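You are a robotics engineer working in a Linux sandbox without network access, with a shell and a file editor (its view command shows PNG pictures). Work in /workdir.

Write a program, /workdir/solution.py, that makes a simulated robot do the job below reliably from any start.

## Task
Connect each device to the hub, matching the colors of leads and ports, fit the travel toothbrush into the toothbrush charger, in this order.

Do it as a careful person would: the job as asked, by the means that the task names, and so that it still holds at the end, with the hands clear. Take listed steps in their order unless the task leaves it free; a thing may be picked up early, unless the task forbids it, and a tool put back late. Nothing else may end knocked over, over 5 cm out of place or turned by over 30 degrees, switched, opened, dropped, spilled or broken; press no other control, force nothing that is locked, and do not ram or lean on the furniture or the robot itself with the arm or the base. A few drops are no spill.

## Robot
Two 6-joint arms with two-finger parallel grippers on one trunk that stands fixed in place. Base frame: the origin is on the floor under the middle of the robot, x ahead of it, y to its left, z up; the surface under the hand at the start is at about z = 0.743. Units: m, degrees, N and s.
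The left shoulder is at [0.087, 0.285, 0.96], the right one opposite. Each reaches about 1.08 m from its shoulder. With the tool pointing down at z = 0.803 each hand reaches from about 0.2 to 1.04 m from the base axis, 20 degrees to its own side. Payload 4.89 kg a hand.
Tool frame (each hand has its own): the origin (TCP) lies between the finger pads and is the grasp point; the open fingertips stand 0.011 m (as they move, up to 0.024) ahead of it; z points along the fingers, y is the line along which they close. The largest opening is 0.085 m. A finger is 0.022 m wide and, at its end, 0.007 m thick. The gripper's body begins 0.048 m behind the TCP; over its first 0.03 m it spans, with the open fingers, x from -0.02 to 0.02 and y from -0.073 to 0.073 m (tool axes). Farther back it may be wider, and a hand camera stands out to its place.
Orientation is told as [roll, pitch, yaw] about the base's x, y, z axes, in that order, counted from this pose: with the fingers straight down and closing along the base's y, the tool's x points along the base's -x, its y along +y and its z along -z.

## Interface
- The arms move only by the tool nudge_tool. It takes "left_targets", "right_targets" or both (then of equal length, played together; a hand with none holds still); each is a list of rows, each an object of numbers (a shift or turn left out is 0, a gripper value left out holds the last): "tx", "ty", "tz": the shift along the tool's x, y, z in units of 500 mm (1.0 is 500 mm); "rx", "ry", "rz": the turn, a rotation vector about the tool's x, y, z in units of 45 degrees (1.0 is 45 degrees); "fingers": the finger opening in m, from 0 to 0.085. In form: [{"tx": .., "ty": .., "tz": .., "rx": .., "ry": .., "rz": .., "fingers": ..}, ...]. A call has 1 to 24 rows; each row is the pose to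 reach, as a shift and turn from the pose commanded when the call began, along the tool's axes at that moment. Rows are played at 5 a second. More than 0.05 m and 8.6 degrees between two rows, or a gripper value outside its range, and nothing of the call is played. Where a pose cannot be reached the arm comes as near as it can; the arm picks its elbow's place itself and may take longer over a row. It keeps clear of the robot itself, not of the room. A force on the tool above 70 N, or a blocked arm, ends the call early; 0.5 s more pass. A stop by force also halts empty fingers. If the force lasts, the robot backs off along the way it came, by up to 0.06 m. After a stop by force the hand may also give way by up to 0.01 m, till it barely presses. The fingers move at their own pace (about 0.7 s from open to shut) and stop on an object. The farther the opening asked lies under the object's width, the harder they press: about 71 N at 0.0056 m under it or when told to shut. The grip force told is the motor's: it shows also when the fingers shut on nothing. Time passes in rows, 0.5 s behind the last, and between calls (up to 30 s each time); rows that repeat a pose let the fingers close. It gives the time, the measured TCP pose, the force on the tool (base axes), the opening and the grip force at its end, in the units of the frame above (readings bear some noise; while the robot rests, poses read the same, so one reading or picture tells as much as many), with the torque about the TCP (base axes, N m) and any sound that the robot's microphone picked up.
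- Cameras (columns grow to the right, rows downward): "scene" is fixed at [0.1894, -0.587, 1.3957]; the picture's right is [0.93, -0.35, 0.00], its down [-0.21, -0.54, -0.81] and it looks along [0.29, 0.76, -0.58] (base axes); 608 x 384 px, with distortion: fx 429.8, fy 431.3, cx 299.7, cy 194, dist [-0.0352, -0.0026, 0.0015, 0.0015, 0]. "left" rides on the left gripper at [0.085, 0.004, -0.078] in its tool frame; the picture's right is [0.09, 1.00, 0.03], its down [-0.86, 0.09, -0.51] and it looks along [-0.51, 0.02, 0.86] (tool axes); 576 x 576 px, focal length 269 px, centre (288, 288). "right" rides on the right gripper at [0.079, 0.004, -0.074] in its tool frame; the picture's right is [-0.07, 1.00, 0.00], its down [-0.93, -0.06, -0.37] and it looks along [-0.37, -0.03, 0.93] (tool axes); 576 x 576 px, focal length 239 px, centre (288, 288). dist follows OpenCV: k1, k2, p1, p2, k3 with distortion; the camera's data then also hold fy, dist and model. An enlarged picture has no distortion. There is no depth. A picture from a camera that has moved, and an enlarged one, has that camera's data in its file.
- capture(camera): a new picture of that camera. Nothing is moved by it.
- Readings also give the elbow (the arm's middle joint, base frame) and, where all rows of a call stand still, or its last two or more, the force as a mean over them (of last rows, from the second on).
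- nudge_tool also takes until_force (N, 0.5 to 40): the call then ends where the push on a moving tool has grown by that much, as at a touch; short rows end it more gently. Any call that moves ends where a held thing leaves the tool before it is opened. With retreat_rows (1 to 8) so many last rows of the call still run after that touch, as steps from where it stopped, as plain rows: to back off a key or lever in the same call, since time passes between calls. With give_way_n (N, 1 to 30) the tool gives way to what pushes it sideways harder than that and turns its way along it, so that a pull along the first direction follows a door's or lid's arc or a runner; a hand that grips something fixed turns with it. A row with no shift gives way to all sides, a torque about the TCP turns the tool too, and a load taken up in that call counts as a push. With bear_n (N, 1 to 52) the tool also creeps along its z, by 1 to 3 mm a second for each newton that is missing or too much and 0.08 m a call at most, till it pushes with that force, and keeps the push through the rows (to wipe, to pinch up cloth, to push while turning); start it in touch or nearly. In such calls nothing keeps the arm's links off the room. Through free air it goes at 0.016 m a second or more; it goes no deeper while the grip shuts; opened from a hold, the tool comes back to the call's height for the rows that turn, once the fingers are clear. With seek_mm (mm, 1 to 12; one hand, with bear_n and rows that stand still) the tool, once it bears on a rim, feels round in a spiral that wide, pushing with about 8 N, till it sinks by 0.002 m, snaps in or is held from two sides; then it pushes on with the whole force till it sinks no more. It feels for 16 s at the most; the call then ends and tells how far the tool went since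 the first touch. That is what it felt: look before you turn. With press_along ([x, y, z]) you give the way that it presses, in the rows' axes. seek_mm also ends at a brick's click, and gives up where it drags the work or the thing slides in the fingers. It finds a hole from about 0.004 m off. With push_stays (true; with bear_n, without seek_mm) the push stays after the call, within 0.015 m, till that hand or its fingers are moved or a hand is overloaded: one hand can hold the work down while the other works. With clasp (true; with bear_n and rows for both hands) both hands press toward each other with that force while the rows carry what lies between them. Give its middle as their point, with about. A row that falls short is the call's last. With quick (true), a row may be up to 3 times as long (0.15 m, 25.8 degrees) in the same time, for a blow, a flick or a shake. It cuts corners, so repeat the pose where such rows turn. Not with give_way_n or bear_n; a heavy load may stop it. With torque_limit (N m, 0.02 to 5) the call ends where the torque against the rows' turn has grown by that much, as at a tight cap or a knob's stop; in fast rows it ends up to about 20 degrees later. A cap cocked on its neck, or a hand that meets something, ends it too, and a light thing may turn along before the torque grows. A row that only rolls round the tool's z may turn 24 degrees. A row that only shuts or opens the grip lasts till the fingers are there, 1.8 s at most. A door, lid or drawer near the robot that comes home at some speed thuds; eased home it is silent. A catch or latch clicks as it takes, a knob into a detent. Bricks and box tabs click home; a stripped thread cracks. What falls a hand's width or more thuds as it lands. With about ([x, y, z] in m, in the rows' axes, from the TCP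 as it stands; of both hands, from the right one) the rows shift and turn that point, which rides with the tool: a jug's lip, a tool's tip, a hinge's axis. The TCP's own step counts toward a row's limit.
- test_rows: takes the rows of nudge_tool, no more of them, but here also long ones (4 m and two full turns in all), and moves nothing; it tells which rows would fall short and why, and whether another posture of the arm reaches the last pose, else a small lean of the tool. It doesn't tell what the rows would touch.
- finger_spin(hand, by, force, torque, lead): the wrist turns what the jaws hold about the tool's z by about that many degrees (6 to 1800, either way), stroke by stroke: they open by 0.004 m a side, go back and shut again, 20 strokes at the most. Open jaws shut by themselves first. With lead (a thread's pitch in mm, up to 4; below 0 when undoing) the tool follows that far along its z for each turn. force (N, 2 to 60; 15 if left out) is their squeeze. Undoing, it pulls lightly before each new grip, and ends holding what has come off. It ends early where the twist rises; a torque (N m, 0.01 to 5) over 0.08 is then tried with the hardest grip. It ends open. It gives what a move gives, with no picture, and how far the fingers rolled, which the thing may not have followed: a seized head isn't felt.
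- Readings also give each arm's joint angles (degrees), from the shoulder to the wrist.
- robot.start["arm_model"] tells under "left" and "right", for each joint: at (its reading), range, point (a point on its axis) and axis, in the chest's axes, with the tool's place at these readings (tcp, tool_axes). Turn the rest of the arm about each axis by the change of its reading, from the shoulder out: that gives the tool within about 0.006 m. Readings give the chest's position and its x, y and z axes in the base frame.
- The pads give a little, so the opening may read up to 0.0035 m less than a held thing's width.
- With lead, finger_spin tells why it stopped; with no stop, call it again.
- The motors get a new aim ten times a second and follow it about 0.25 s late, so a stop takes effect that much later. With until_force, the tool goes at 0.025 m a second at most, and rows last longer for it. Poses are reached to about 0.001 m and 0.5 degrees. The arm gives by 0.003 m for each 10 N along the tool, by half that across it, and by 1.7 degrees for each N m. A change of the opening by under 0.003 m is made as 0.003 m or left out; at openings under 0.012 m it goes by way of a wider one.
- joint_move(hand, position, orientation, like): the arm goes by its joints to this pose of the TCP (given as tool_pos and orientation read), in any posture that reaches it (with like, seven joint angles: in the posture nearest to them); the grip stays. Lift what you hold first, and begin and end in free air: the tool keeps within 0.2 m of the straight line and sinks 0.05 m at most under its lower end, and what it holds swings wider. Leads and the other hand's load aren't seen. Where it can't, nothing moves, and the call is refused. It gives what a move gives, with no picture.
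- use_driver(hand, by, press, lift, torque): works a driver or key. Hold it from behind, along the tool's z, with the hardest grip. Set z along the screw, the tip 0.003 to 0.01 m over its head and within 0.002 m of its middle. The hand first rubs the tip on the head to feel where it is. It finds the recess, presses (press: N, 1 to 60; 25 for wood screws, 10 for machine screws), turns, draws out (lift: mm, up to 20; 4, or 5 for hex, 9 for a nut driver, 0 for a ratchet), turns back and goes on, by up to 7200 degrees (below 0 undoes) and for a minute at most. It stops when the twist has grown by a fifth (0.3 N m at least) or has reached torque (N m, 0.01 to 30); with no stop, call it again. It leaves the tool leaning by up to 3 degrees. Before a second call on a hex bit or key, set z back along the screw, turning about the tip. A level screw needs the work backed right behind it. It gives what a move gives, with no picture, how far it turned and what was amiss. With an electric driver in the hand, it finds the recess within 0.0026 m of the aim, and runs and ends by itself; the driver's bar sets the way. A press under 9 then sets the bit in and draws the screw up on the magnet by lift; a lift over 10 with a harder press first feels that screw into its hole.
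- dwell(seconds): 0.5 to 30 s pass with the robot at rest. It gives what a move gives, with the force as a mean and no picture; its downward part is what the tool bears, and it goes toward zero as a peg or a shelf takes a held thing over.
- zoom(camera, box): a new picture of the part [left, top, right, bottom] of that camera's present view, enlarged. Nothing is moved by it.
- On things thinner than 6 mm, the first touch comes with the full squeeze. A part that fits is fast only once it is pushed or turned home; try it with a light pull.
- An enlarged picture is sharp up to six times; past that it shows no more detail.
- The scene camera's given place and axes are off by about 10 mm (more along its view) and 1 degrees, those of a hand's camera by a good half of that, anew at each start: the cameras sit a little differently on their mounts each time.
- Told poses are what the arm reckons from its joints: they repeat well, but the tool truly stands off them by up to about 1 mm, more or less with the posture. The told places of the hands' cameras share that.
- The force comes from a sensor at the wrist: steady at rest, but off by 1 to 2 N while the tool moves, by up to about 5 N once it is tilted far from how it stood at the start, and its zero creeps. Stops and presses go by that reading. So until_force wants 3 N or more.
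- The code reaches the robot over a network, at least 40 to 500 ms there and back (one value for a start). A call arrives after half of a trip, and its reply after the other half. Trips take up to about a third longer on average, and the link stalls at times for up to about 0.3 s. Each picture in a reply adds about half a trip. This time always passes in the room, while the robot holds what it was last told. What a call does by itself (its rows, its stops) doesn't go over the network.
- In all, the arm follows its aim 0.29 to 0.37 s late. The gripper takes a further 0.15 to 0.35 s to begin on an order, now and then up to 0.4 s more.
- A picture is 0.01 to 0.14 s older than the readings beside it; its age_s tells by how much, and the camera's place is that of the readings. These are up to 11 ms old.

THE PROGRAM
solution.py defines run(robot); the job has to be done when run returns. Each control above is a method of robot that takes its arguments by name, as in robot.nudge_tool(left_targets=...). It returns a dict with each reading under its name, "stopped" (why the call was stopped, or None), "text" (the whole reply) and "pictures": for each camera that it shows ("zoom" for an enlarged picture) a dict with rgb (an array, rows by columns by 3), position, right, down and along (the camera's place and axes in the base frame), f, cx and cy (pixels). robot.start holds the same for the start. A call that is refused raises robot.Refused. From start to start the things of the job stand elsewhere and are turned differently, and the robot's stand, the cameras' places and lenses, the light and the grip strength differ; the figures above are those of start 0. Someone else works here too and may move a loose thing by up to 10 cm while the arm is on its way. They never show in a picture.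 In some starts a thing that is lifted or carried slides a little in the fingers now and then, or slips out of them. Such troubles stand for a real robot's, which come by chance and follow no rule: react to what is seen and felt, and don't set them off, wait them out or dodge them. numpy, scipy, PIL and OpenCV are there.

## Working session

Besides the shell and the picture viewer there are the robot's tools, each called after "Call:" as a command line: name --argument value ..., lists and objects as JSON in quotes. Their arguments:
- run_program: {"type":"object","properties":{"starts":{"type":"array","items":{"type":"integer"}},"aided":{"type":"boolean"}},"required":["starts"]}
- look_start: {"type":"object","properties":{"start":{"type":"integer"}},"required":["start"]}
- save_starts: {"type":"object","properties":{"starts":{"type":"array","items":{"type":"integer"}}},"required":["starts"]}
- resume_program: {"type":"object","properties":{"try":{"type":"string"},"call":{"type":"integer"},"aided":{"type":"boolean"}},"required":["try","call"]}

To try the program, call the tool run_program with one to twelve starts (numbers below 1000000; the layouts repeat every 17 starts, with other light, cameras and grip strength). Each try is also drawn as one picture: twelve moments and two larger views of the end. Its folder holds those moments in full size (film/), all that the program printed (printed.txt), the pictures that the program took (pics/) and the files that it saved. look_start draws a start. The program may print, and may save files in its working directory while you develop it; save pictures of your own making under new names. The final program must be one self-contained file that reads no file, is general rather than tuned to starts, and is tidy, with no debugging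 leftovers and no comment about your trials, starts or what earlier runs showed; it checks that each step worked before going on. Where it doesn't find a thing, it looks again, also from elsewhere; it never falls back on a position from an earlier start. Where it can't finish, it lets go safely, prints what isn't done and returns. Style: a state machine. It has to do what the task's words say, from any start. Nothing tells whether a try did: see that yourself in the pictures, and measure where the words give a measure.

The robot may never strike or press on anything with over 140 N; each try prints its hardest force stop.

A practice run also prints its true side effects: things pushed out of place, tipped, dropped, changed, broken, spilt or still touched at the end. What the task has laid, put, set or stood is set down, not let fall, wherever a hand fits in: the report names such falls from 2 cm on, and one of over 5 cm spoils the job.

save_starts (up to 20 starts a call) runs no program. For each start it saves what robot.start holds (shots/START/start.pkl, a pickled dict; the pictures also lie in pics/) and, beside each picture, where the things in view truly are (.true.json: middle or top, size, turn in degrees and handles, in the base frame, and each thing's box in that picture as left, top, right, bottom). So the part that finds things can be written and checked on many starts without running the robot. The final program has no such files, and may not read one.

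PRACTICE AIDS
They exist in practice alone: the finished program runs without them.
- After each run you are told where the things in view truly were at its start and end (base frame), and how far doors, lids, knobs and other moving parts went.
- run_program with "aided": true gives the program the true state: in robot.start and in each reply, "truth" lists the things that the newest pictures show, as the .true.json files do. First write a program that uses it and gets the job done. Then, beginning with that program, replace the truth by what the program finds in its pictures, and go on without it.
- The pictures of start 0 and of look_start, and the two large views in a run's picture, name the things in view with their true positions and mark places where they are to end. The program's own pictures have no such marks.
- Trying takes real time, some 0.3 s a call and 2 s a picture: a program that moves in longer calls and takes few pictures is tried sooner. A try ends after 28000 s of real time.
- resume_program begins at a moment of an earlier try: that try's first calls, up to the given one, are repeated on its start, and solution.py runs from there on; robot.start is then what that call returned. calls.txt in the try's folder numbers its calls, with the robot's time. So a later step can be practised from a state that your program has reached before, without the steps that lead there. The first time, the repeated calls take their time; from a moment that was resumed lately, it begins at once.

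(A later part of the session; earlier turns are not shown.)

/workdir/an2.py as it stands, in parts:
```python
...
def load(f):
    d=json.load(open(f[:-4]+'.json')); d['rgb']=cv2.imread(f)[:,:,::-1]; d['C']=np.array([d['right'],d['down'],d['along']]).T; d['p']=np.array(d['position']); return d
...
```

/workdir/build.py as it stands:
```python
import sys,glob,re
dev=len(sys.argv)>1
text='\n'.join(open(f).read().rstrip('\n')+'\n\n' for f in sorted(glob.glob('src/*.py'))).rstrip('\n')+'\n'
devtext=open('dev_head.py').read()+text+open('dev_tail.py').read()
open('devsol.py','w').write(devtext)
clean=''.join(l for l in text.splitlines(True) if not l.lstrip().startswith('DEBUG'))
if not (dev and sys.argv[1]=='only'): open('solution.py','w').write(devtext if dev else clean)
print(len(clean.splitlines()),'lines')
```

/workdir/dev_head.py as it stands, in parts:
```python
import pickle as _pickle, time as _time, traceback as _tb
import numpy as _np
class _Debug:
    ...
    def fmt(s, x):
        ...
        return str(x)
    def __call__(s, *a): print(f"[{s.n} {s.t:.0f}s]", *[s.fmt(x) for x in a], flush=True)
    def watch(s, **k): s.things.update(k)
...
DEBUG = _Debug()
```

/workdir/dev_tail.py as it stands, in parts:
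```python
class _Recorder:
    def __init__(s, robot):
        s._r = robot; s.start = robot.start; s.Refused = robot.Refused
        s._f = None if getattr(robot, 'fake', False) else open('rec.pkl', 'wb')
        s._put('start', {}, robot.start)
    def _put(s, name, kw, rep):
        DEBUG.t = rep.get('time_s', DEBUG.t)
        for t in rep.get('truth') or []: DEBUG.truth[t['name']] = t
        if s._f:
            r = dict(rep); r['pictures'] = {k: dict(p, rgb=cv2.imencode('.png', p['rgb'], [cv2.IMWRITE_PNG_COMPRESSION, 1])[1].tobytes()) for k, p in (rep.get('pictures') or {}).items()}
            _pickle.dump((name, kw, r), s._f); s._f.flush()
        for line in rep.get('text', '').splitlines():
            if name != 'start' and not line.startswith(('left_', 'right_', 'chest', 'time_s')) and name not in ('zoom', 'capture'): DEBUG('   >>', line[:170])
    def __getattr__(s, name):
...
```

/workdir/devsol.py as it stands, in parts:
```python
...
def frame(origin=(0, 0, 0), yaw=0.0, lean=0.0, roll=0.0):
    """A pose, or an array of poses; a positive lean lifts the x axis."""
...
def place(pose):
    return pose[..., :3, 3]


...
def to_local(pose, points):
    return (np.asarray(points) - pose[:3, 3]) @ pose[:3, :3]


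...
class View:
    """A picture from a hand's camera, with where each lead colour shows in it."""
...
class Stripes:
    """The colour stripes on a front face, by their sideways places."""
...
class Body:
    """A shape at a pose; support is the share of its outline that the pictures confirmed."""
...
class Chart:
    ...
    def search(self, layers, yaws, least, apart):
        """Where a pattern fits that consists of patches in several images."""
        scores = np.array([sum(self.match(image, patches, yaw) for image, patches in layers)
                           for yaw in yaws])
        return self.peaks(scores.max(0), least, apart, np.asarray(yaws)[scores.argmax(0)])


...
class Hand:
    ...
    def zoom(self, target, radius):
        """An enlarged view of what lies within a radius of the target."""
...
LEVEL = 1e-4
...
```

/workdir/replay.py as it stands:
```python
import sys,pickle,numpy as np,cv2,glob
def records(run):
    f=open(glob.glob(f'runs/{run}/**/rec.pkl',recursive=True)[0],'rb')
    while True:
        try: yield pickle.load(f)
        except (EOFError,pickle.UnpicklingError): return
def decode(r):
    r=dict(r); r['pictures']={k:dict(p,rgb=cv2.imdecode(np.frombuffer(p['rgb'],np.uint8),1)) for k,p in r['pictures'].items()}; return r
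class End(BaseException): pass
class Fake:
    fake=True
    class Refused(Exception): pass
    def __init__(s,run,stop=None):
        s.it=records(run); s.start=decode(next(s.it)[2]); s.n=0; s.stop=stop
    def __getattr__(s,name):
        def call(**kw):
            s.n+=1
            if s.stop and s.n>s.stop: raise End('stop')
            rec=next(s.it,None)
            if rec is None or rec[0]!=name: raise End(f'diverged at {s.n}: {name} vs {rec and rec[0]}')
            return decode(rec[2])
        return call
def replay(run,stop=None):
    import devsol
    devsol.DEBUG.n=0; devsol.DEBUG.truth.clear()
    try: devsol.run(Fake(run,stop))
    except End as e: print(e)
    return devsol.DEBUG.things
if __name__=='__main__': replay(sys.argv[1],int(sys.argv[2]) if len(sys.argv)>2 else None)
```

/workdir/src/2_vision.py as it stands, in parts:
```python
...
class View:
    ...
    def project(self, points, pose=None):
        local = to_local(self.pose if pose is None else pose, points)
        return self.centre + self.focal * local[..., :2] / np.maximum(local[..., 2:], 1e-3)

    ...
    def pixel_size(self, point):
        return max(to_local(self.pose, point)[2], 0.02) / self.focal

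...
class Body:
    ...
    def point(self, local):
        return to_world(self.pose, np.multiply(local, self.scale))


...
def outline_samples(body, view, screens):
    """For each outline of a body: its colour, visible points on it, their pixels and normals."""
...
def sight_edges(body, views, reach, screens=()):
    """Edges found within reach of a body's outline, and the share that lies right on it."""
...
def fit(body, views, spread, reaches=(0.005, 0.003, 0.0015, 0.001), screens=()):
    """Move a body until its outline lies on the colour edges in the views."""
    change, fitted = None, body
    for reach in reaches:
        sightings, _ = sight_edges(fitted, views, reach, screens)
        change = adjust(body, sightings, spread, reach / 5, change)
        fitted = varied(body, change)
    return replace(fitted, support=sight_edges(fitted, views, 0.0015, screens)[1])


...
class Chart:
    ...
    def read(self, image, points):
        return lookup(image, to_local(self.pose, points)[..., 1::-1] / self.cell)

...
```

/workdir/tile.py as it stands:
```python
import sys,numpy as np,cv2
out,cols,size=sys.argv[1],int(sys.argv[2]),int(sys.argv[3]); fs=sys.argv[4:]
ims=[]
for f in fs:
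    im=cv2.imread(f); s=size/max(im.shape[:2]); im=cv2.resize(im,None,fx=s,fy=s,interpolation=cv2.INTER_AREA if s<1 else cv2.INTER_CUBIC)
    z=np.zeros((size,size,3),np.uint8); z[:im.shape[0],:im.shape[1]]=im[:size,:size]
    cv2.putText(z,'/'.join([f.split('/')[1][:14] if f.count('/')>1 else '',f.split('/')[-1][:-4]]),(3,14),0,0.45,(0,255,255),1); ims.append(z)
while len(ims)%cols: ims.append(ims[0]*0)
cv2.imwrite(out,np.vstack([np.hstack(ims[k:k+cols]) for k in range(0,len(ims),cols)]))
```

Call:
run_program --starts '[17,24,30,33]' --aided true

```text
start 17: the program ran to its end; ended at 96 s after 59 calls; force stops 0; side effects: none; picture: runs/008_start17/film.png
truly, at the start (base frame, m): green lead middle [0.366, 0.258, 0.746]; green flat plug middle [0.373, 0.449, 0.749], turned -25.0 degrees; green round plug middle [0.493, 0.234, 0.749], turned -34.0 degrees; orange lead middle [0.485, -0.159, 0.746]; orange flat plug middle [0.604, -0.067, 0.749], turned -69.0 degrees; orange round plug middle [0.598, -0.235, 0.749], turned -91.0 degrees; blue lead middle [0.47, 0.195, 0.746]; blue flat plug middle [0.578, 0.286, 0.749], turned -92.0 degrees; blue round plug middle [0.591, 0.108, 0.749], turned -113.0 degrees; travel toothbrush middle [0.618, -0.187, 0.825], turned -69.0 degrees; toothbrush charger top [0.641, 0.259, 0.788], turned -86.0 degrees
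truly, at the end (base frame, m): green lead middle [0.366, 0.258, 0.746]; green flat plug middle [0.373, 0.449, 0.749], turned -25.0 degrees; green round plug middle [0.493, 0.234, 0.749], turned -34.0 degrees; orange lead middle [0.485, -0.159, 0.746]; orange flat plug middle [0.604, -0.067, 0.749], turned -69.0 degrees; orange round plug middle [0.598, -0.235, 0.749], turned -91.0 degrees; blue lead middle [0.47, 0.195, 0.746]; blue flat plug middle [0.578, 0.286, 0.749], turned -92.0 degrees; blue round plug middle [0.591, 0.108, 0.749], turned -113.0 degrees; travel toothbrush middle [0.618, -0.187, 0.825], turned -69.0 degrees; toothbrush charger top [0.641, 0.259, 0.788], turned -86.0 degrees
 z of: [200.0, -140.0]
[18 32s]    >> left joints allow a turn about the tool's z of: [260.0, -80.0]
[20 36s]    >> left joints allow a turn about the tool's z of: [200.0, -140.0]
[21 36s] hub <[617.3, 81.6, 753.4] ylr [3.8, -0.0, -0.0] sc 0.924 sup 0.98> [6.6, -8.7, 6.4] ylr [-0.6, -0.4, -0.4]
[22 40s]    >> left joints allow a turn about the tool's z of: [140.0, -200.0]
[23 43s]    >> right joints allow a turn about the tool's z of: [140.0, -200.0]
[25 47s]    >> right joints allow a turn about the tool's z of: [70.0, -270.0]
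[27 51s]    >> right joints allow a turn about the tool's z of: [140.0, -200.0]
[29 54s]    >> right joints allow a turn about the tool's z of: [140.0, -210.0]
[31 57s]    >> right joints allow a turn about the tool's z of: [130.0, -210.0]
[33 62s]    >> right joints allow a turn about the tool's z of: [200.0, -150.0]
[35 65s]    >> right joints allow a turn about the tool's z of: [130.0, -210.0]
[36 65s] hub2 <[619.0, 81.7, 753.4] ylr [3.9, -0.0, -0.0] sc 0.927 sup 0.98> [2.5, -2.5, 6.7] ylr [-0.9, 0.6, 0.2] bias [-1.73, -0.13, 0.06]
[37 67s]    >> right joints allow a turn about the tool's z of: [160.0, -180.0]
[39 70s]    >> right joints allow a turn about the tool's z of: [140.0, -200.0]
[41 72s]    >> right joints allow a turn about the tool's z of: [170.0, -180.0]
[43 74s]    >> right joints allow a turn about the tool's z of: [190.0, -150.0]
[44 77s]    >> left joints allow a turn about the tool's z of: [170.0, -170.0]
[46 80s]    >> left joints allow a turn about the tool's z of: [150.0, -200.0]
[48 82s]    >> left joints allow a turn about the tool's z of: [180.0, -170.0]
[50 84s]    >> left joints allow a turn about the tool's z of: [170.0, -180.0]
[52 86s]    >> left joints allow a turn about the tool's z of: [190.0, -150.0]
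[54 90s]    >> left joints allow a turn about the tool's z of: [140.0, -200.0]
[55 92s]    >> right joints allow a turn about the tool's z of: [190.0, -150.0]
[57 94s]    >> right joints allow a turn about the tool's z of: [190.0, -150.0]
[58 96s]    >> left joints allow a turn about the tool's z of: [130.0, -210.0]
Traceback (most recent call last):
  File "solution.py", line 1060, in run
    try: _run(_Recorder(robot))
         ~~~~^^^^^^^^^^^^^^^^^^
  File "solution.py", line 1027, in run
    find_devices(pilot, 0)
    ~~~~~~~~~~~~^^^^^^^^^^
  File "solution.py", line 991, in find_devices
    raise Setback("a device is not in sight")
<run_path>.Setback: a device is not in sight

[59 96s] cpu 4.892

start 24: the program ran to its end; ended at 120 s after 67 calls; force stops 0; side effects: none; picture: runs/008_start24/film.png
truly, at the start (base frame, m): green lead middle [0.515, 0.253, 0.735]; green flat plug middle [0.651, 0.276, 0.739], turned -119.0 degrees; green round plug middle [0.57, 0.102, 0.739], turned -116.0 degrees; orange lead middle [0.398, -0.257, 0.735]; orange flat plug middle [0.49, -0.273, 0.739], turned -151.0 degrees; orange round plug middle [0.471, -0.401, 0.739], turned -145.0 degrees; blue lead middle [0.501, -0.064, 0.735]; blue flat plug middle [0.56, 0.069, 0.739], turned -64.0 degrees; blue round plug middle [0.65, -0.181, 0.739], turned -107.0 degrees; travel toothbrush middle [0.744, -0.375, 0.819], turned -100.0 degrees; toothbrush charger top [0.704, 0.087, 0.78], turned -96.0 degrees
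truly, at the end (base frame, m): green lead middle [0.515, 0.253, 0.735]; green flat plug middle [0.651, 0.276, 0.739], turned -119.0 degrees; green round plug middle [0.57, 0.102, 0.739], turned -116.0 degrees; orange lead middle [0.398, -0.257, 0.735]; orange flat plug middle [0.49, -0.273, 0.739], turned -151.0 degrees; orange round plug middle [0.471, -0.401, 0.739], turned -145.0 degrees; blue lead middle [0.501, -0.064, 0.735]; blue flat plug middle [0.56, 0.069, 0.739], turned -64.0 degrees; blue round plug middle [0.65, -0.181, 0.739], turned -107.0 degrees; travel toothbrush middle [0.744, -0.375, 0.819], turned -100.0 degrees; toothbrush charger top [0.704, 0.087, 0.78], turned -96.0 degrees
.8] ylr [-6.0, -0.0, 0.0] sc 0.974 sup 0.98> [-5.1, 1.9, 3.2] ylr [0.1, 0.2, -0.3]
[22 46s]    >> left joints allow a turn about the tool's z of: [150.0, -190.0]
[23 50s]    >> right joints allow a turn about the tool's z of: [140.0, -200.0]
[25 54s]    >> right joints allow a turn about the tool's z of: [80.0, -270.0]
[27 58s]    >> right joints allow a turn about the tool's z of: [140.0, -200.0]
[29 62s]    >> right joints allow a turn about the tool's z of: [140.0, -200.0]
[31 66s]    >> right joints allow a turn about the tool's z of: [130.0, -210.0]
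[33 70s]    >> right joints allow a turn about the tool's z of: [200.0, -140.0]
[35 74s]    >> right joints allow a turn about the tool's z of: [140.0, -210.0]
[36 74s] hub2 <[651.7, -83.4, 742.9] ylr [-6.2, -0.0, 0.0] sc 0.972 sup 0.98> [3.4, -3.9, 4.9] ylr [0.4, 0.4, 0.2] bias [0.0681, 0.0526, -1.0932]
[37 77s]    >> right joints allow a turn about the tool's z of: [170.0, -170.0]
[39 79s]    >> right joints allow a turn about the tool's z of: [150.0, -190.0]
[41 82s]    >> right joints allow a turn about the tool's z of: [180.0, -170.0]
[43 85s]    >> right joints allow a turn about the tool's z of: [200.0, -150.0]
[44 88s]    >> left joints allow a turn about the tool's z of: [180.0, -160.0]
[46 91s]    >> left joints allow a turn about the tool's z of: [160.0, -180.0]
[48 93s]    >> left joints allow a turn about the tool's z of: [180.0, -160.0]
[50 96s]    >> left joints allow a turn about the tool's z of: [170.0, -170.0]
[52 98s]    >> left joints allow a turn about the tool's z of: [200.0, -150.0]
[53 98s] blue <[632.4, -267.6, 741.1] ylr [-6.0, 0.0, 0.0] sc 0.978 sup 0.90> [-0.18, -185.24, 9.62]
[53 98s] orange <[682.5, 220.1, 742.8] ylr [-6.0, 0.0, 0.0] sc 0.973 sup 0.92> [-0.85, 305.01, 11.27]
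[53 98s] green <[669.3, 90.7, 742.1] ylr [-6.0, 0.0, 0.0] sc 0.979 sup 0.95> [-0.64, 174.99, 10.57]
[54 102s]    >> left joints allow a turn about the tool's z of: [170.0, -170.0]
[56 104s]    >> left joints allow a turn about the tool's z of: [180.0, -160.0]
[58 108s]    >> left joints allow a turn about the tool's z of: [150.0, -190.0]
[59 111s]    >> right joints allow a turn about the tool's z of: [160.0, -180.0]
[60 111s] rim {orange: 0.03417, green: 0.3863, blue: 0.006751}
[60 111s] cup [703.33, 87.19, 778.8] table 731.5
[61 114s]    >> right joints allow a turn about the tool's z of: [140.0, -200.0]
[63 119s]    >> right joints allow a turn about the tool's z of: [200.0, -140.0]
[67 119s] cpu 5.301

start 30: the program ran to its end; ended at 119 s after 67 calls; force stops 0; side effects: none; picture: runs/008_start30/film.png
truly, at the start (base frame, m): green lead middle [0.571, 0.291, 0.753]; green flat plug middle [0.712, 0.36, 0.756], turned -116.0 degrees; green round plug middle [0.628, 0.123, 0.757], turned -122.0 degrees; orange lead middle [0.529, -0.047, 0.752]; orange flat plug middle [0.657, 0.035, 0.756], turned -135.0 degrees; orange round plug middle [0.598, -0.207, 0.757], turned -108.0 degrees; blue lead middle [0.556, 0.104, 0.753]; blue flat plug middle [0.708, 0.149, 0.756], turned -116.0 degrees; blue round plug middle [0.627, -0.022, 0.757], turned -116.0 degrees; travel toothbrush middle [0.883, -0.256, 0.843], turned -68.0 degrees; toothbrush charger top [0.785, 0.217, 0.801], turned -86.0 degrees
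truly, at the end (base frame, m): green lead middle [0.571, 0.291, 0.753]; green flat plug middle [0.712, 0.36, 0.756], turned -116.0 degrees; green round plug middle [0.628, 0.123, 0.757], turned -122.0 degrees; orange lead middle [0.529, -0.047, 0.752]; orange flat plug middle [0.657, 0.035, 0.756], turned -135.0 degrees; orange round plug middle [0.598, -0.207, 0.757], turned -108.0 degrees; blue lead middle [0.556, 0.104, 0.753]; blue flat plug middle [0.708, 0.149, 0.756], turned -116.0 degrees; blue round plug middle [0.627, -0.022, 0.757], turned -116.0 degrees; travel toothbrush middle [0.883, -0.256, 0.843], turned -68.0 degrees; toothbrush charger top [0.785, 0.217, 0.801], turned -86.0 degrees
lr [4.1, -0.0, -0.0] sc 1.020 sup 0.98> [1.4, -2.1, 0.7] ylr [-0.1, -0.3, -0.3]
[22 44s]    >> left joints allow a turn about the tool's z of: [150.0, -190.0]
[23 48s]    >> right joints allow a turn about the tool's z of: [150.0, -190.0]
[25 52s]    >> right joints allow a turn about the tool's z of: [90.0, -260.0]
[27 57s]    >> right joints allow a turn about the tool's z of: [150.0, -190.0]
[29 60s]    >> right joints allow a turn about the tool's z of: [150.0, -190.0]
[31 64s]    >> right joints allow a turn about the tool's z of: [140.0, -200.0]
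[33 69s]    >> right joints allow a turn about the tool's z of: [210.0, -140.0]
[35 72s]    >> right joints allow a turn about the tool's z of: [150.0, -200.0]
[36 72s] hub2 <[760.0, 40.7, 760.4] ylr [4.2, -0.0, -0.0] sc 1.020 sup 0.98> [1.0, 0.4, -4.3] ylr [-0.2, 0.4, -0.5] bias [1.0847, -0.3243, -0.077]
[37 75s]    >> right joints allow a turn about the tool's z of: [170.0, -170.0]
[39 78s]    >> right joints allow a turn about the tool's z of: [150.0, -190.0]
[41 81s]    >> right joints allow a turn about the tool's z of: [170.0, -170.0]
[43 84s]    >> right joints allow a turn about the tool's z of: [190.0, -150.0]
[44 86s]    >> left joints allow a turn about the tool's z of: [180.0, -160.0]
[46 89s]    >> left joints allow a turn about the tool's z of: [160.0, -180.0]
[48 92s]    >> left joints allow a turn about the tool's z of: [180.0, -160.0]
[50 94s]    >> left joints allow a turn about the tool's z of: [170.0, -170.0]
[52 97s]    >> left joints allow a turn about the tool's z of: [190.0, -150.0]
[53 97s] blue <[772.6, -144.3, 760.4] ylr [4.1, 0.0, -0.0] sc 1.043 sup 0.91> [-1.72, -184.99, 10.84]
[53 97s] orange <[738.5, 344.6, 760.7] ylr [4.1, 0.0, -0.0] sc 1.058 sup 0.89> [-0.8, 305.12, 11.15]
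[53 97s] green <[747.4, 214.9, 760.8] ylr [4.1, 0.0, -0.0] sc 1.050 sup 0.83> [-1.22, 175.09, 11.2]
[54 100s]    >> left joints allow a turn about the tool's z of: [170.0, -170.0]
[56 103s]    >> left joints allow a turn about the tool's z of: [180.0, -160.0]
[58 107s]    >> left joints allow a turn about the tool's z of: [150.0, -190.0]
[59 110s]    >> right joints allow a turn about the tool's z of: [170.0, -180.0]
[60 110s] rim {orange: 0.02459, green: 0.3166, blue: 0.003803}
[60 110s] cup [784.01, 217.51, 800.15] table 749.6
[61 113s]    >> right joints allow a turn about the tool's z of: [150.0, -190.0]
[63 118s]    >> right joints allow a turn about the tool's z of: [190.0, -150.0]
[67 118s] cpu 5.348

start 33: the program ran to its end; ended at 102 s after 59 calls; force stops 0; side effects: none; picture: runs/008_start33/film.png
truly, at the start (base frame, m): green lead middle [0.344, 0.272, 0.733]; green flat plug middle [0.487, 0.329, 0.738], turned -100.0 degrees; green round plug middle [0.412, 0.133, 0.738], turned -124.0 degrees; orange lead middle [0.319, -0.321, 0.733]; orange flat plug middle [0.412, -0.281, 0.738], turned -136.0 degrees; orange round plug middle [0.443, -0.439, 0.738], turned -113.0 degrees; blue lead middle [0.299, -0.02, 0.733]; blue flat plug middle [0.414, 0.092, 0.738], turned -70.0 degrees; blue round plug middle [0.421, -0.083, 0.738], turned -84.0 degrees; travel toothbrush middle [0.589, -0.395, 0.821], turned -91.0 degrees; toothbrush charger top [0.556, 0.117, 0.78], turned -92.0 degrees
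truly, at the end (base frame, m): green lead middle [0.344, 0.272, 0.733]; green flat plug middle [0.487, 0.329, 0.738], turned -100.0 degrees; green round plug middle [0.412, 0.133, 0.738], turned -124.0 degrees; orange lead middle [0.319, -0.321, 0.733]; orange flat plug middle [0.412, -0.281, 0.738], turned -136.0 degrees; orange round plug middle [0.443, -0.439, 0.738], turned -113.0 degrees; blue lead middle [0.299, -0.02, 0.733]; blue flat plug middle [0.414, 0.092, 0.738], turned -70.0 degrees; blue round plug middle [0.421, -0.083, 0.738], turned -84.0 degrees; travel toothbrush middle [0.589, -0.395, 0.821], turned -91.0 degrees; toothbrush charger top [0.556, 0.117, 0.78], turned -92.0 degrees
10.0, -130.0]
[18 36s]    >> left joints allow a turn about the tool's z of: [280.0, -70.0]
[20 39s]    >> left joints allow a turn about the tool's z of: [220.0, -120.0]
[21 39s] hub <[513.2, -56.4, 742.1] ylr [-2.1, -0.0, 0.0] sc 1.021 sup 0.98> [0.4, 2.6, 3.7] ylr [0.6, -0.4, -0.4]
[22 43s]    >> left joints allow a turn about the tool's z of: [150.0, -190.0]
[23 47s]    >> right joints allow a turn about the tool's z of: [140.0, -200.0]
[25 50s]    >> right joints allow a turn about the tool's z of: [70.0, -270.0]
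[27 55s]    >> right joints allow a turn about the tool's z of: [130.0, -210.0]
[29 58s]    >> right joints allow a turn about the tool's z of: [130.0, -210.0]
[31 61s]    >> right joints allow a turn about the tool's z of: [130.0, -210.0]
[33 66s]    >> right joints allow a turn about the tool's z of: [200.0, -140.0]
[35 69s]    >> right joints allow a turn about the tool's z of: [130.0, -210.0]
[36 69s] hub2 <[513.3, -56.6, 742.1] ylr [-1.6, -0.0, -0.0] sc 1.024 sup 0.98> [-0.7, 2.3, 4.0] ylr [-0.8, 0.7, -0.4] bias [-0.0426, 0.25, -0.0184]
[37 72s]    >> right joints allow a turn about the tool's z of: [160.0, -180.0]
[39 74s]    >> right joints allow a turn about the tool's z of: [130.0, -210.0]
[41 77s]    >> right joints allow a turn about the tool's z of: [170.0, -170.0]
[43 79s]    >> right joints allow a turn about the tool's z of: [210.0, -130.0]
[44 82s]    >> left joints allow a turn about the tool's z of: [190.0, -150.0]
[46 84s]    >> left joints allow a turn about the tool's z of: [160.0, -190.0]
[48 87s]    >> left joints allow a turn about the tool's z of: [190.0, -150.0]
[50 89s]    >> left joints allow a turn about the tool's z of: [180.0, -160.0]
[52 92s]    >> left joints allow a turn about the tool's z of: [210.0, -130.0]
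[54 95s]    >> left joints allow a turn about the tool's z of: [150.0, -190.0]
[55 97s]    >> right joints allow a turn about the tool's z of: [230.0, -120.0]
[57 100s]    >> right joints allow a turn about the tool's z of: [210.0, -130.0]
[58 102s]    >> left joints allow a turn about the tool's z of: [140.0, -200.0]
Traceback (most recent call last):
  File "solution.py", line 1060, in run
    try: _run(_Recorder(robot))
         ~~~~^^^^^^^^^^^^^^^^^^
  File "solution.py", line 1027, in run
    find_devices(pilot, 0)
    ~~~~~~~~~~~~^^^^^^^^^^
  File "solution.py", line 991, in find_devices
    raise Setback("a device is not in sight")
<run_path>.Setback: a device is not in sight

[59 102s] cpu 4.836
```

```bash
cd /workdir && python3 - <<'EOF'
import re
s=open('dev_head.py').read()
s=s.replace("""    def __call__(s, *a): print(f"[{s.n} {s.t:.0f}s]", *[s.fmt(x) for x in a], flush=True)""","""    out = None
    def __call__(s, *a): print(f"[{s.n} {s.t:.0f}s]", *[s.fmt(x) for x in a], flush=True, file=s.out)
    fits = []
    keep = False
    def fit(s, body, views, screens):
        if s.keep: s.fits.append((s.n, body, views, screens))""")
open('dev_head.py','w').write(s)
s=open('dev_tail.py').read()
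s=s.replace("('left_', 'right_', 'chest', 'time_s')","('left_', 'right_', 'chest', 'time_s', 'left joints', 'right joints')")
s=s.replace("        s._put('start', {}, robot.start)","        if s._f: DEBUG.out = open('log.txt', 'w')\n        s._put('start', {}, robot.start)")
open('dev_tail.py','w').write(s)
s=open('src/2_vision.py').read()
s=s.replace("""    return replace(fitted, support=sight_edges(fitted, views, 0.0015, screens)[1])
""","""    DEBUG.fit(fitted, views, screens)
    return replace(fitted, support=sight_edges(fitted, views, 0.0015, screens)[1])
""")
open('src/2_vision.py','w').write(s)
EOF
cat > showfits.py <<'EOF'
# showfits.py RUN FROM TO [size] [cols]: overlay of all fits made between these calls
import sys,numpy as np,cv2,replay,devsol,os
from devsol import *
def draw(n,body,view,screens,size,crop=None):
    im=np.ascontiguousarray(np.clip(255*(np.clip(view.rgb,0,255)/255)**0.8,0,255).astype(np.uint8)[:,:,::-1]); k=1; o=np.zeros(2)
    if crop:
        c=view.project(body.point((0,0,0.067) if isinstance(body.shape,BandShape) else (0,0,0))); h=min(crop/view.pixel_size(place(body.pose)),288); o=c-h; k=size/2/h
    else: k=size/576
    im=cv2.warpAffine(im,np.array([[k,0,-k*o[0]],[0,k,-k*o[1]]]),(size,size),flags=cv2.INTER_CUBIC)
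    for col,pts,px,nm in outline_samples(body,view,screens):
        for p in px: cv2.circle(im,tuple(np.round((p-o)*k*8).astype(int).tolist()),6,(255,0,255),-1,cv2.LINE_AA,3)
    sup=sight_edges(body,[view],0.0015,screens)[1]
    cv2.putText(im,f"{n} {getattr(body.shape,'kind','')} {sup:.2f}",(3,14),0,0.5,(0,255,255),1); return im
def sheet(ims,cols,out='v/t.png'):
    while len(ims)%cols: ims.append(ims[0]*0)
    cv2.imwrite(out,np.vstack([np.hstack(ims[k:k+cols]) for k in range(0,len(ims),cols)]))
if __name__=='__main__':
    a,b=int(sys.argv[2]),int(sys.argv[3]); size=int(sys.argv[4]) if len(sys.argv)>4 else 300; cols=int(sys.argv[5]) if len(sys.argv)>5 else 6
    ims=[]
    def hook(body,views,screens):
        if a<=DEBUG.n<=b: ims.extend(draw(DEBUG.n,body,v,screens,size,float(os.environ.get('CROP',0.035))) for v in views)
    DEBUG.fit=hook; DEBUG.out=open('/tmp/replay.txt','w')
    replay.replay(sys.argv[1],b); print(len(ims)); sheet(ims[:60],cols)
EOF
python3 build.py dev; ls runs/008_start17; python3 showfits.py 008_start17 40 54 && cp v/t.png v/a.png && python3 showfits.py 008_start33 40 54 && python3 -c "
import cv2,numpy as np
cv2.imwrite('v/t.png',np.vstack([cv2.imread('v/a.png'),cv2.imread('v/t.png')]))"
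```

```text
1005 lines
calls.txt
film
film.png
pics
printed.txt
solution.pyTraceback (most recent call last):
  File "/workdir/showfits.py", line 23, in <module>
    replay.replay(sys.argv[1],b); print(len(ims)); sheet(ims[:60],cols)
    ~~~~~~~~~~~~~^^^^^^^^^^^^^^^
  File "/workdir/replay.py", line 26, in replay
    try: devsol.run(Fake(run,stop))
                    ~~~~^^^^^^^^^^
  File "/workdir/replay.py", line 14, in __init__
    s.it=records(run); s.start=decode(next(s.it)[2]); s.n=0; s.stop=stop
                                      ~~~~^^^^^^
  File "/workdir/replay.py", line 3, in records
    f=open(glob.glob(f'runs/{run}/**/rec.pkl',recursive=True)[0],'rb')
           ~~~~~~~~~~~~~~~~~~~~~~~~~~~~~~~~~~~~~~~~~~~~~~~~~~^^^
IndexError: list index out of range
```

View /workdir/v/t.png

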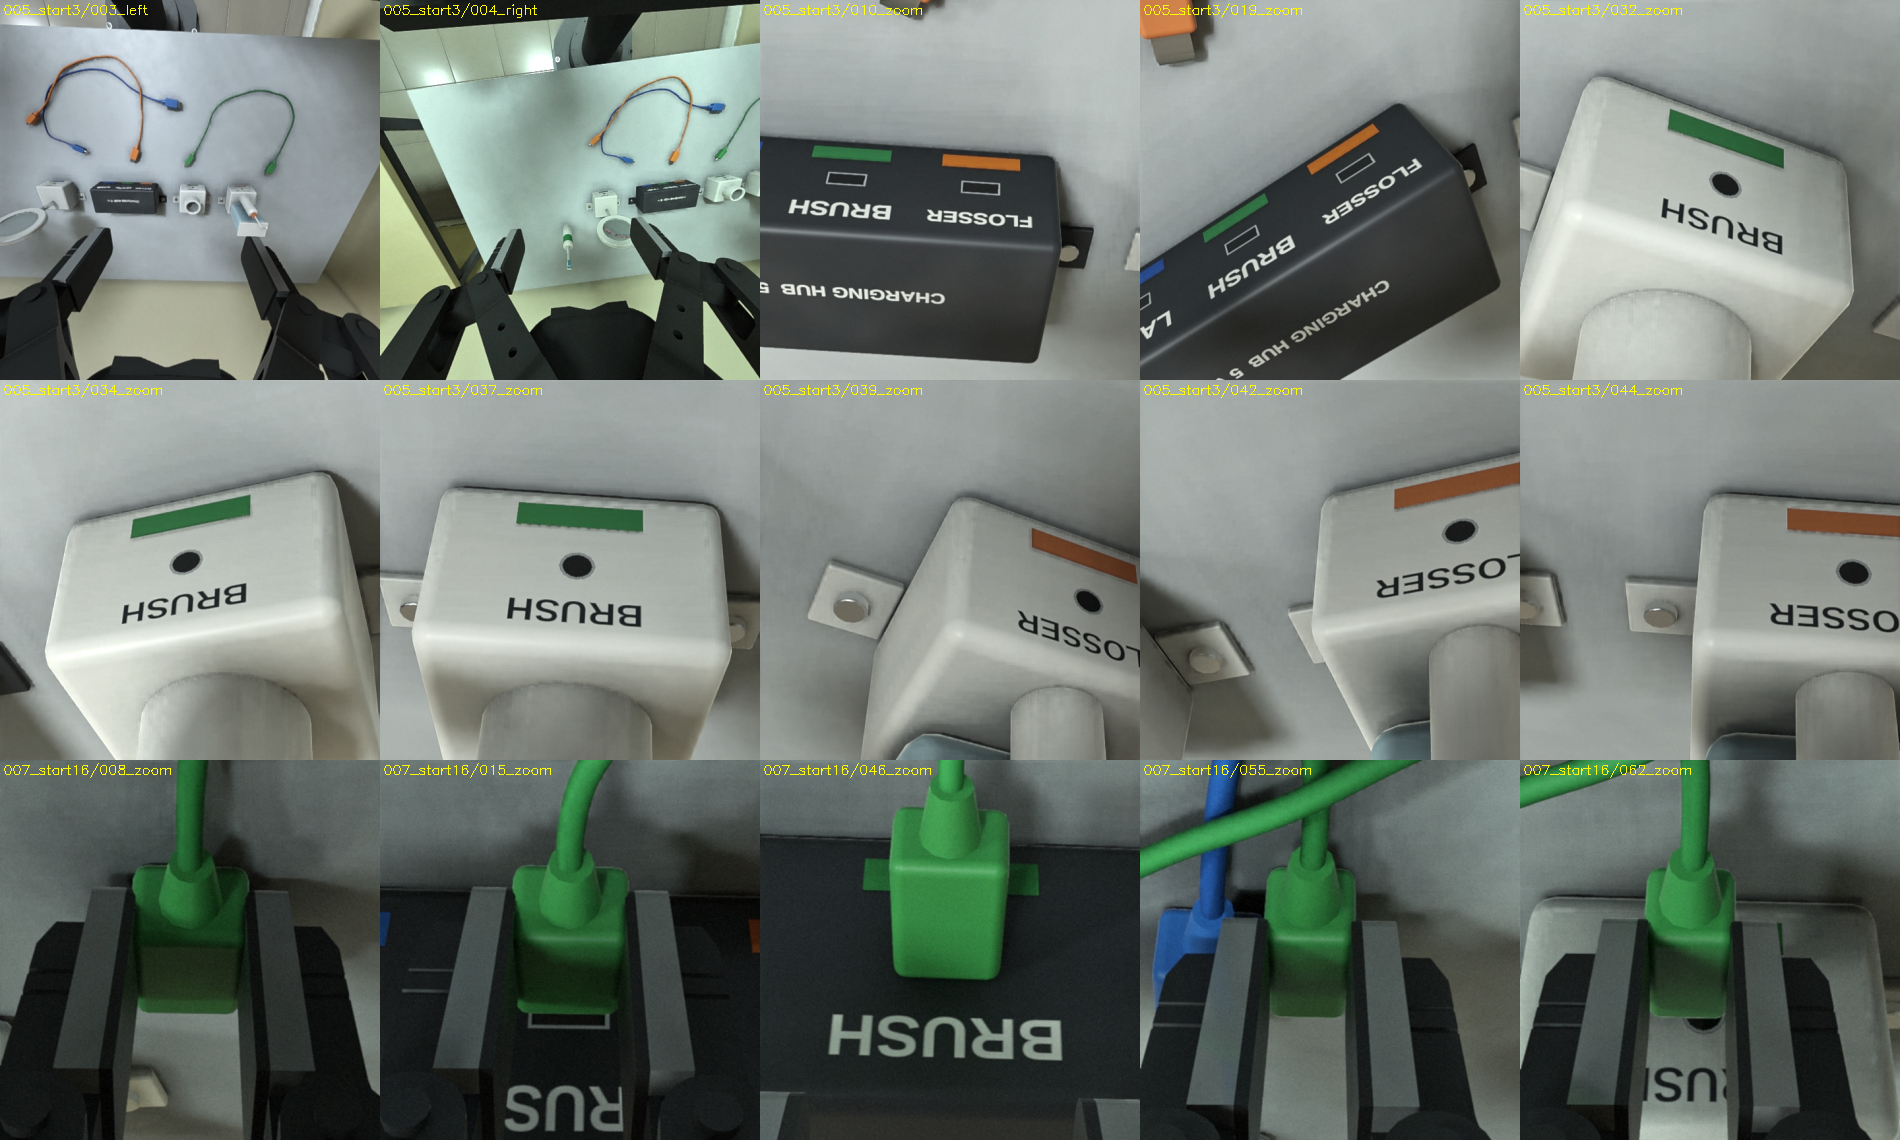

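```bash
cd /workdir && ls runs/008_start24/pics/*.png | wc -l; grep -c -E "zoom|capture" runs/008_start24/calls.txt; ls runs/008_start24/pics/*.png | tr '\n' ' ' | sed 's#runs/008_start24/pics/##g'; python3 - <<'EOF'
s=open('dev_tail.py').read()
s=s.replace("open('rec.pkl', 'wb')","open('rec.txt', 'w')")
a=s.index("            r = dict(rep); r['pictures']"); b=s.index("        for line in rep.get('text'")
s=s[:a]+"""            r = dict(rep); r['pictures'] = {k: dict(p, rgb=int(p['rgb'].sum())) for k, p in (rep.get('pictures') or {}).items()}
            r['text'] = '\\n'.join(l for l in r.get('text', '').splitlines() if not l.startswith(('left', 'right', 'chest', 'time_s')))
            kw = {k: len(v) if k.endswith('targets') else v for k, v in kw.items()}
            print(_json.dumps((name, kw, r), default=lambda a: a.tolist(), separators=(',', ':')), file=s._f, flush=True)
"""+s[b:]
open('dev_tail.py','w').write(s)
s=open('dev_head.py').read().replace('pickle as _pickle','json as _json'); open('dev_head.py','w').write(s)
s=open('replay.py').read()
a=s.index('def records'); b=s.index('class End')
s=s[:a]+'''import json
def records(run):
    files={c:iter(sorted(glob.glob(f'runs/{run}/pics/*_{c}.png'),key=lambda f:int(f.split('/')[-1].split('_')[0]))) for c in ('left','right','scene','zoom')}
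    for line in open(glob.glob(f'runs/{run}/**/rec.txt',recursive=True)[0]):
        rec=json.loads(line)
        for c,p in rec[2]['pictures'].items(): p['file']=next(files[c],None)
        yield rec
def decode(r):
    r=dict(r); r['pictures']={k:dict(p) for k,p in r['pictures'].items()}
    for p in r['pictures'].values():
        if p['file'] is None: raise End('no more pictures')
        im=cv2.imread(p['file'])[:,:,::-1]
        if int(im.sum())!=p['rgb']: print('picture differs',p['file'])
        p['rgb']=im
    return r
'''+s[b:]
open('replay.py','w').write(s)
EOF
python3 tile.py v/t.png 6 300 $(ls runs/008_start17/pics/*zoom.png | sed -n '16,24p') $(ls runs/008_start33/pics/*zoom.png | sed -n '16,24p')
```

```text
36
33
000_left.png 000_right.png 000_scene.png 004_left.png 005_right.png 007_zoom.png 011_zoom.png 014_zoom.png 016_zoom.png 019_zoom.png 021_zoom.png 024_zoom.png 026_zoom.png 030_zoom.png 033_zoom.png 035_zoom.png 038_zoom.png 040_zoom.png 043_zoom.png 045_zoom.png 048_zoom.png 050_zoom.png 053_zoom.png 057_zoom.png 059_zoom.png 062_zoom.png 064_zoom.png 066_zoom.png 069_zoom.png 072_zoom.png 076_zoom.png 078_zoom.png 081_zoom.png 082_left.png 083_zoom.png 084_right.png 
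```

View /workdir/v/t.png

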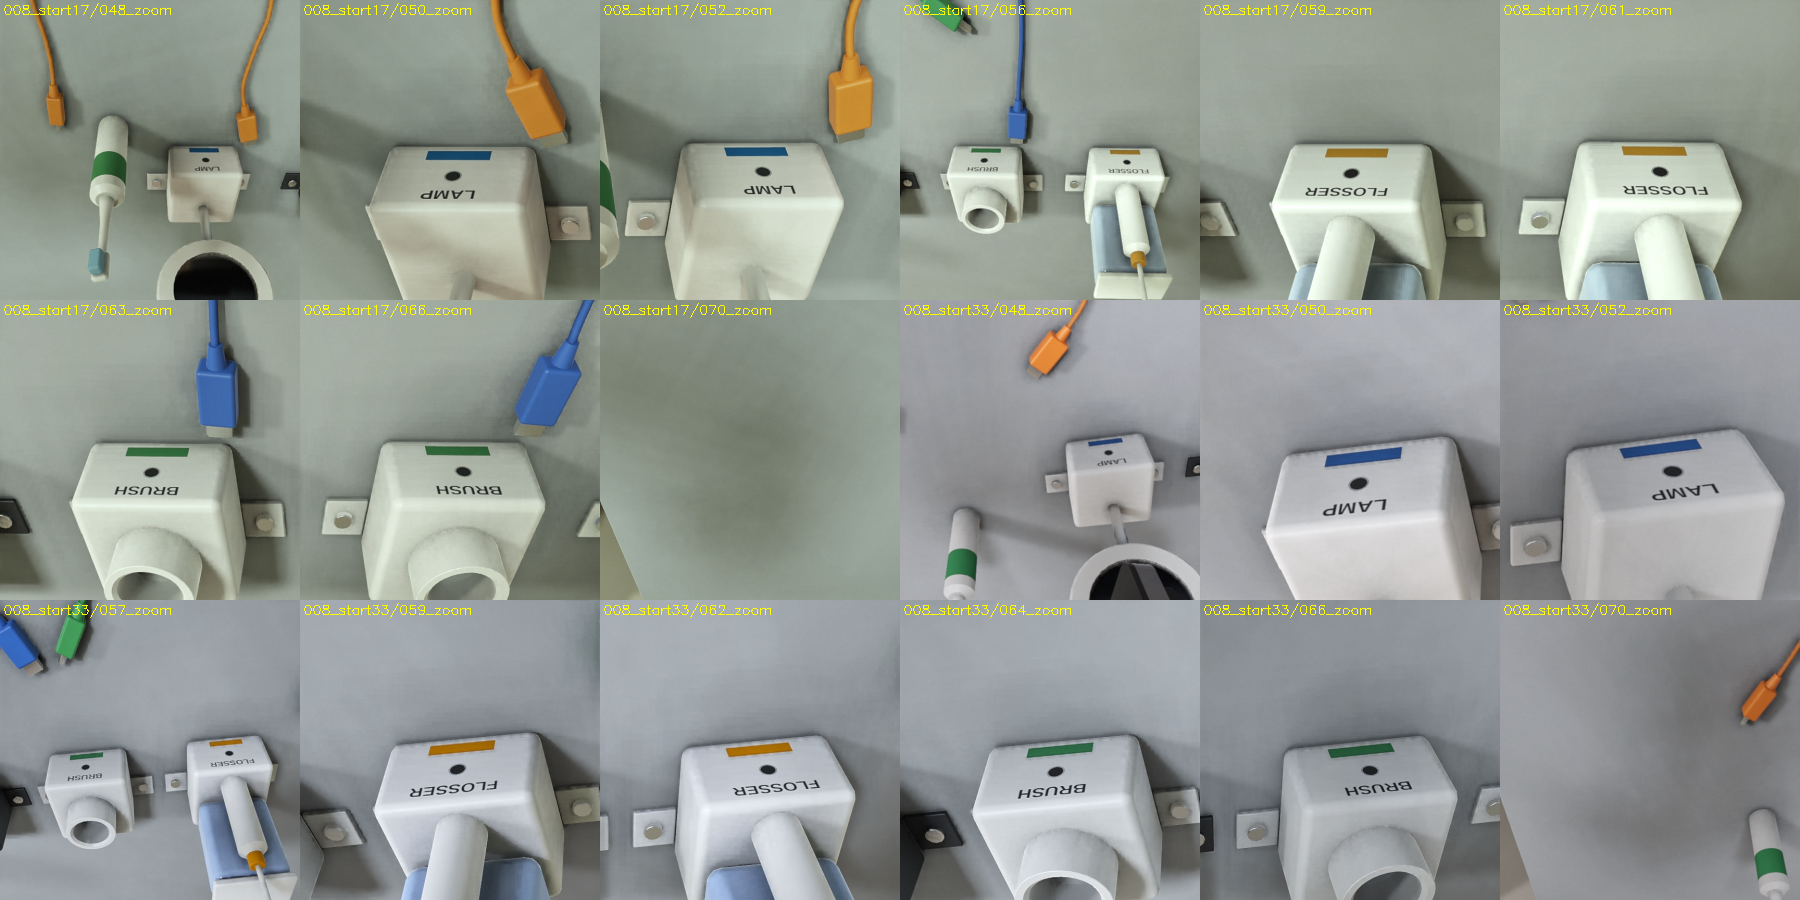

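```bash
cd /workdir && python3 build.py dev && cat > t1.py <<'EOF'
import json,glob,re,types
from devsol import *
from showfits import draw,sheet
def pic(f):
    d=json.load(open(f[:-3]+'json')); d['rgb']=cv2.imread(f)[:,:,::-1]; return d
ims=[]
for run in ('008_start17','008_start33','008_start30'):
    txt=open(f'runs/{run}/printed.txt').read()
    num=lambda key:[float(x) for x in re.findall(r'-?\d+\.\d+',re.search(key+r' <.*',txt).group(0))]
    a,b=num('hub'),num('hub2')
    L=types.SimpleNamespace(bias=np.zeros(3),mount_error=frame(np.array(a[8:11])/1e3,*a[11:14])); R=types.SimpleNamespace(bias=np.array(b[14:17])/1e3,mount_error=frame(np.array(b[8:11])/1e3,*b[11:14]))
    hub=frame(np.array(a[:3])/1e3,a[3]); fs=sorted(glob.glob(f'runs/{run}/pics/*zoom.png'))
    for c,h,y,i in (('blue',R,-0.185,16),('orange',L,0.305,19),('green',L,0.175,21)):
        vs=[View(h,pic(f)) for f in fs[i:i+2]]
        d=fit(Body(Stripes({c:0.}),hub@frame(Y*y)),vs,(0.003, 0.005, 0.001, LEVEL, LEVEL, 0.3, 0.05))
        px=vs[0].project(place(d.pose)).astype(int); rgb=vs[0].rgb[px[1],px[0]]; ch=rgb[0]-(rgb[1]+rgb[2])/2+0.866j*(rgb[1]-rgb[2])
        DEBUG(run,c,d,to_local(hub,place(d.pose))*1e3,rgb,np.degrees(np.angle(ch)),abs(ch)/rgb.max())
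        ims+=[draw(0,d,v,(),250,0.022) for v in vs]
sheet(ims,6)
EOF
python3 t1.py
```

```text
1005 lines
[0 0s] 008_start17 blue <[629.2, -103.1, 753.5] ylr [3.8, 0.0, -0.0] sc 0.922 sup 0.56> [-0.37, -185.05, 0.11] [21.5, 67.75, 109.4] -151.7 0.6961
[0 0s] 008_start17 orange <[599.1, 385.7, 753.4] ylr [3.8, 0.0, 0.0] sc 0.920 sup 0.57> [1.97, 304.67, -0.04] [152.26, 108.37, 36.75] 37.89 0.6633
[0 0s] 008_start17 green <[606.7, 256.3, 753.0] ylr [3.8, 0.0, 0.0] sc 0.917 sup 0.75> [0.96, 175.04, -0.37] [50.07, 99.32, 60.55] 131.6 0.4524
[0 0s] 008_start33 blue <[506.5, -241.7, 742.1] ylr [-2.0, 0.0, -0.0] sc 1.008 sup 0.48> [0.13, -185.39, 0.03] [40.2, 75.81, 130.27] -143.1 0.6031
[0 0s] 008_start33 orange <[525.2, 248.4, 741.4] ylr [-2.1, 0.0, 0.0] sc 1.015 sup 0.98> [0.78, 305.0, -0.72] [171.76, 106.92, 0.45] 37.98 0.8722
[0 0s] 008_start33 green <[520.3, 118.1, 741.4] ylr [-2.1, 0.0, -0.0] sc 1.012 sup 0.92> [0.73, 174.67, -0.73] [47.38, 106.45, 68.16] 140.3 0.4875
[0 0s] 008_start30 blue <[772.6, -144.1, 760.4] ylr [4.1, 0.0, -0.0] sc 1.044 sup 0.90> [-1.68, -184.79, 0.14] [20.49, 35.44, 89.94] -131.8 0.704
[0 0s] 008_start30 orange <[738.3, 344.4, 760.5] ylr [4.0, 0.0, -0.0] sc 1.057 sup 0.92> [-0.95, 304.98, 0.25] [138.23, 71.05, 0.13] 30.89 0.8653
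[0 0s] 008_start30 green <[747.2, 214.7, 760.6] ylr [4.0, 0.0, -0.0] sc 1.048 sup 0.86> [-1.39, 174.95, 0.32] [47.29, 106.73, 51.43] 123.6 0.5386
```

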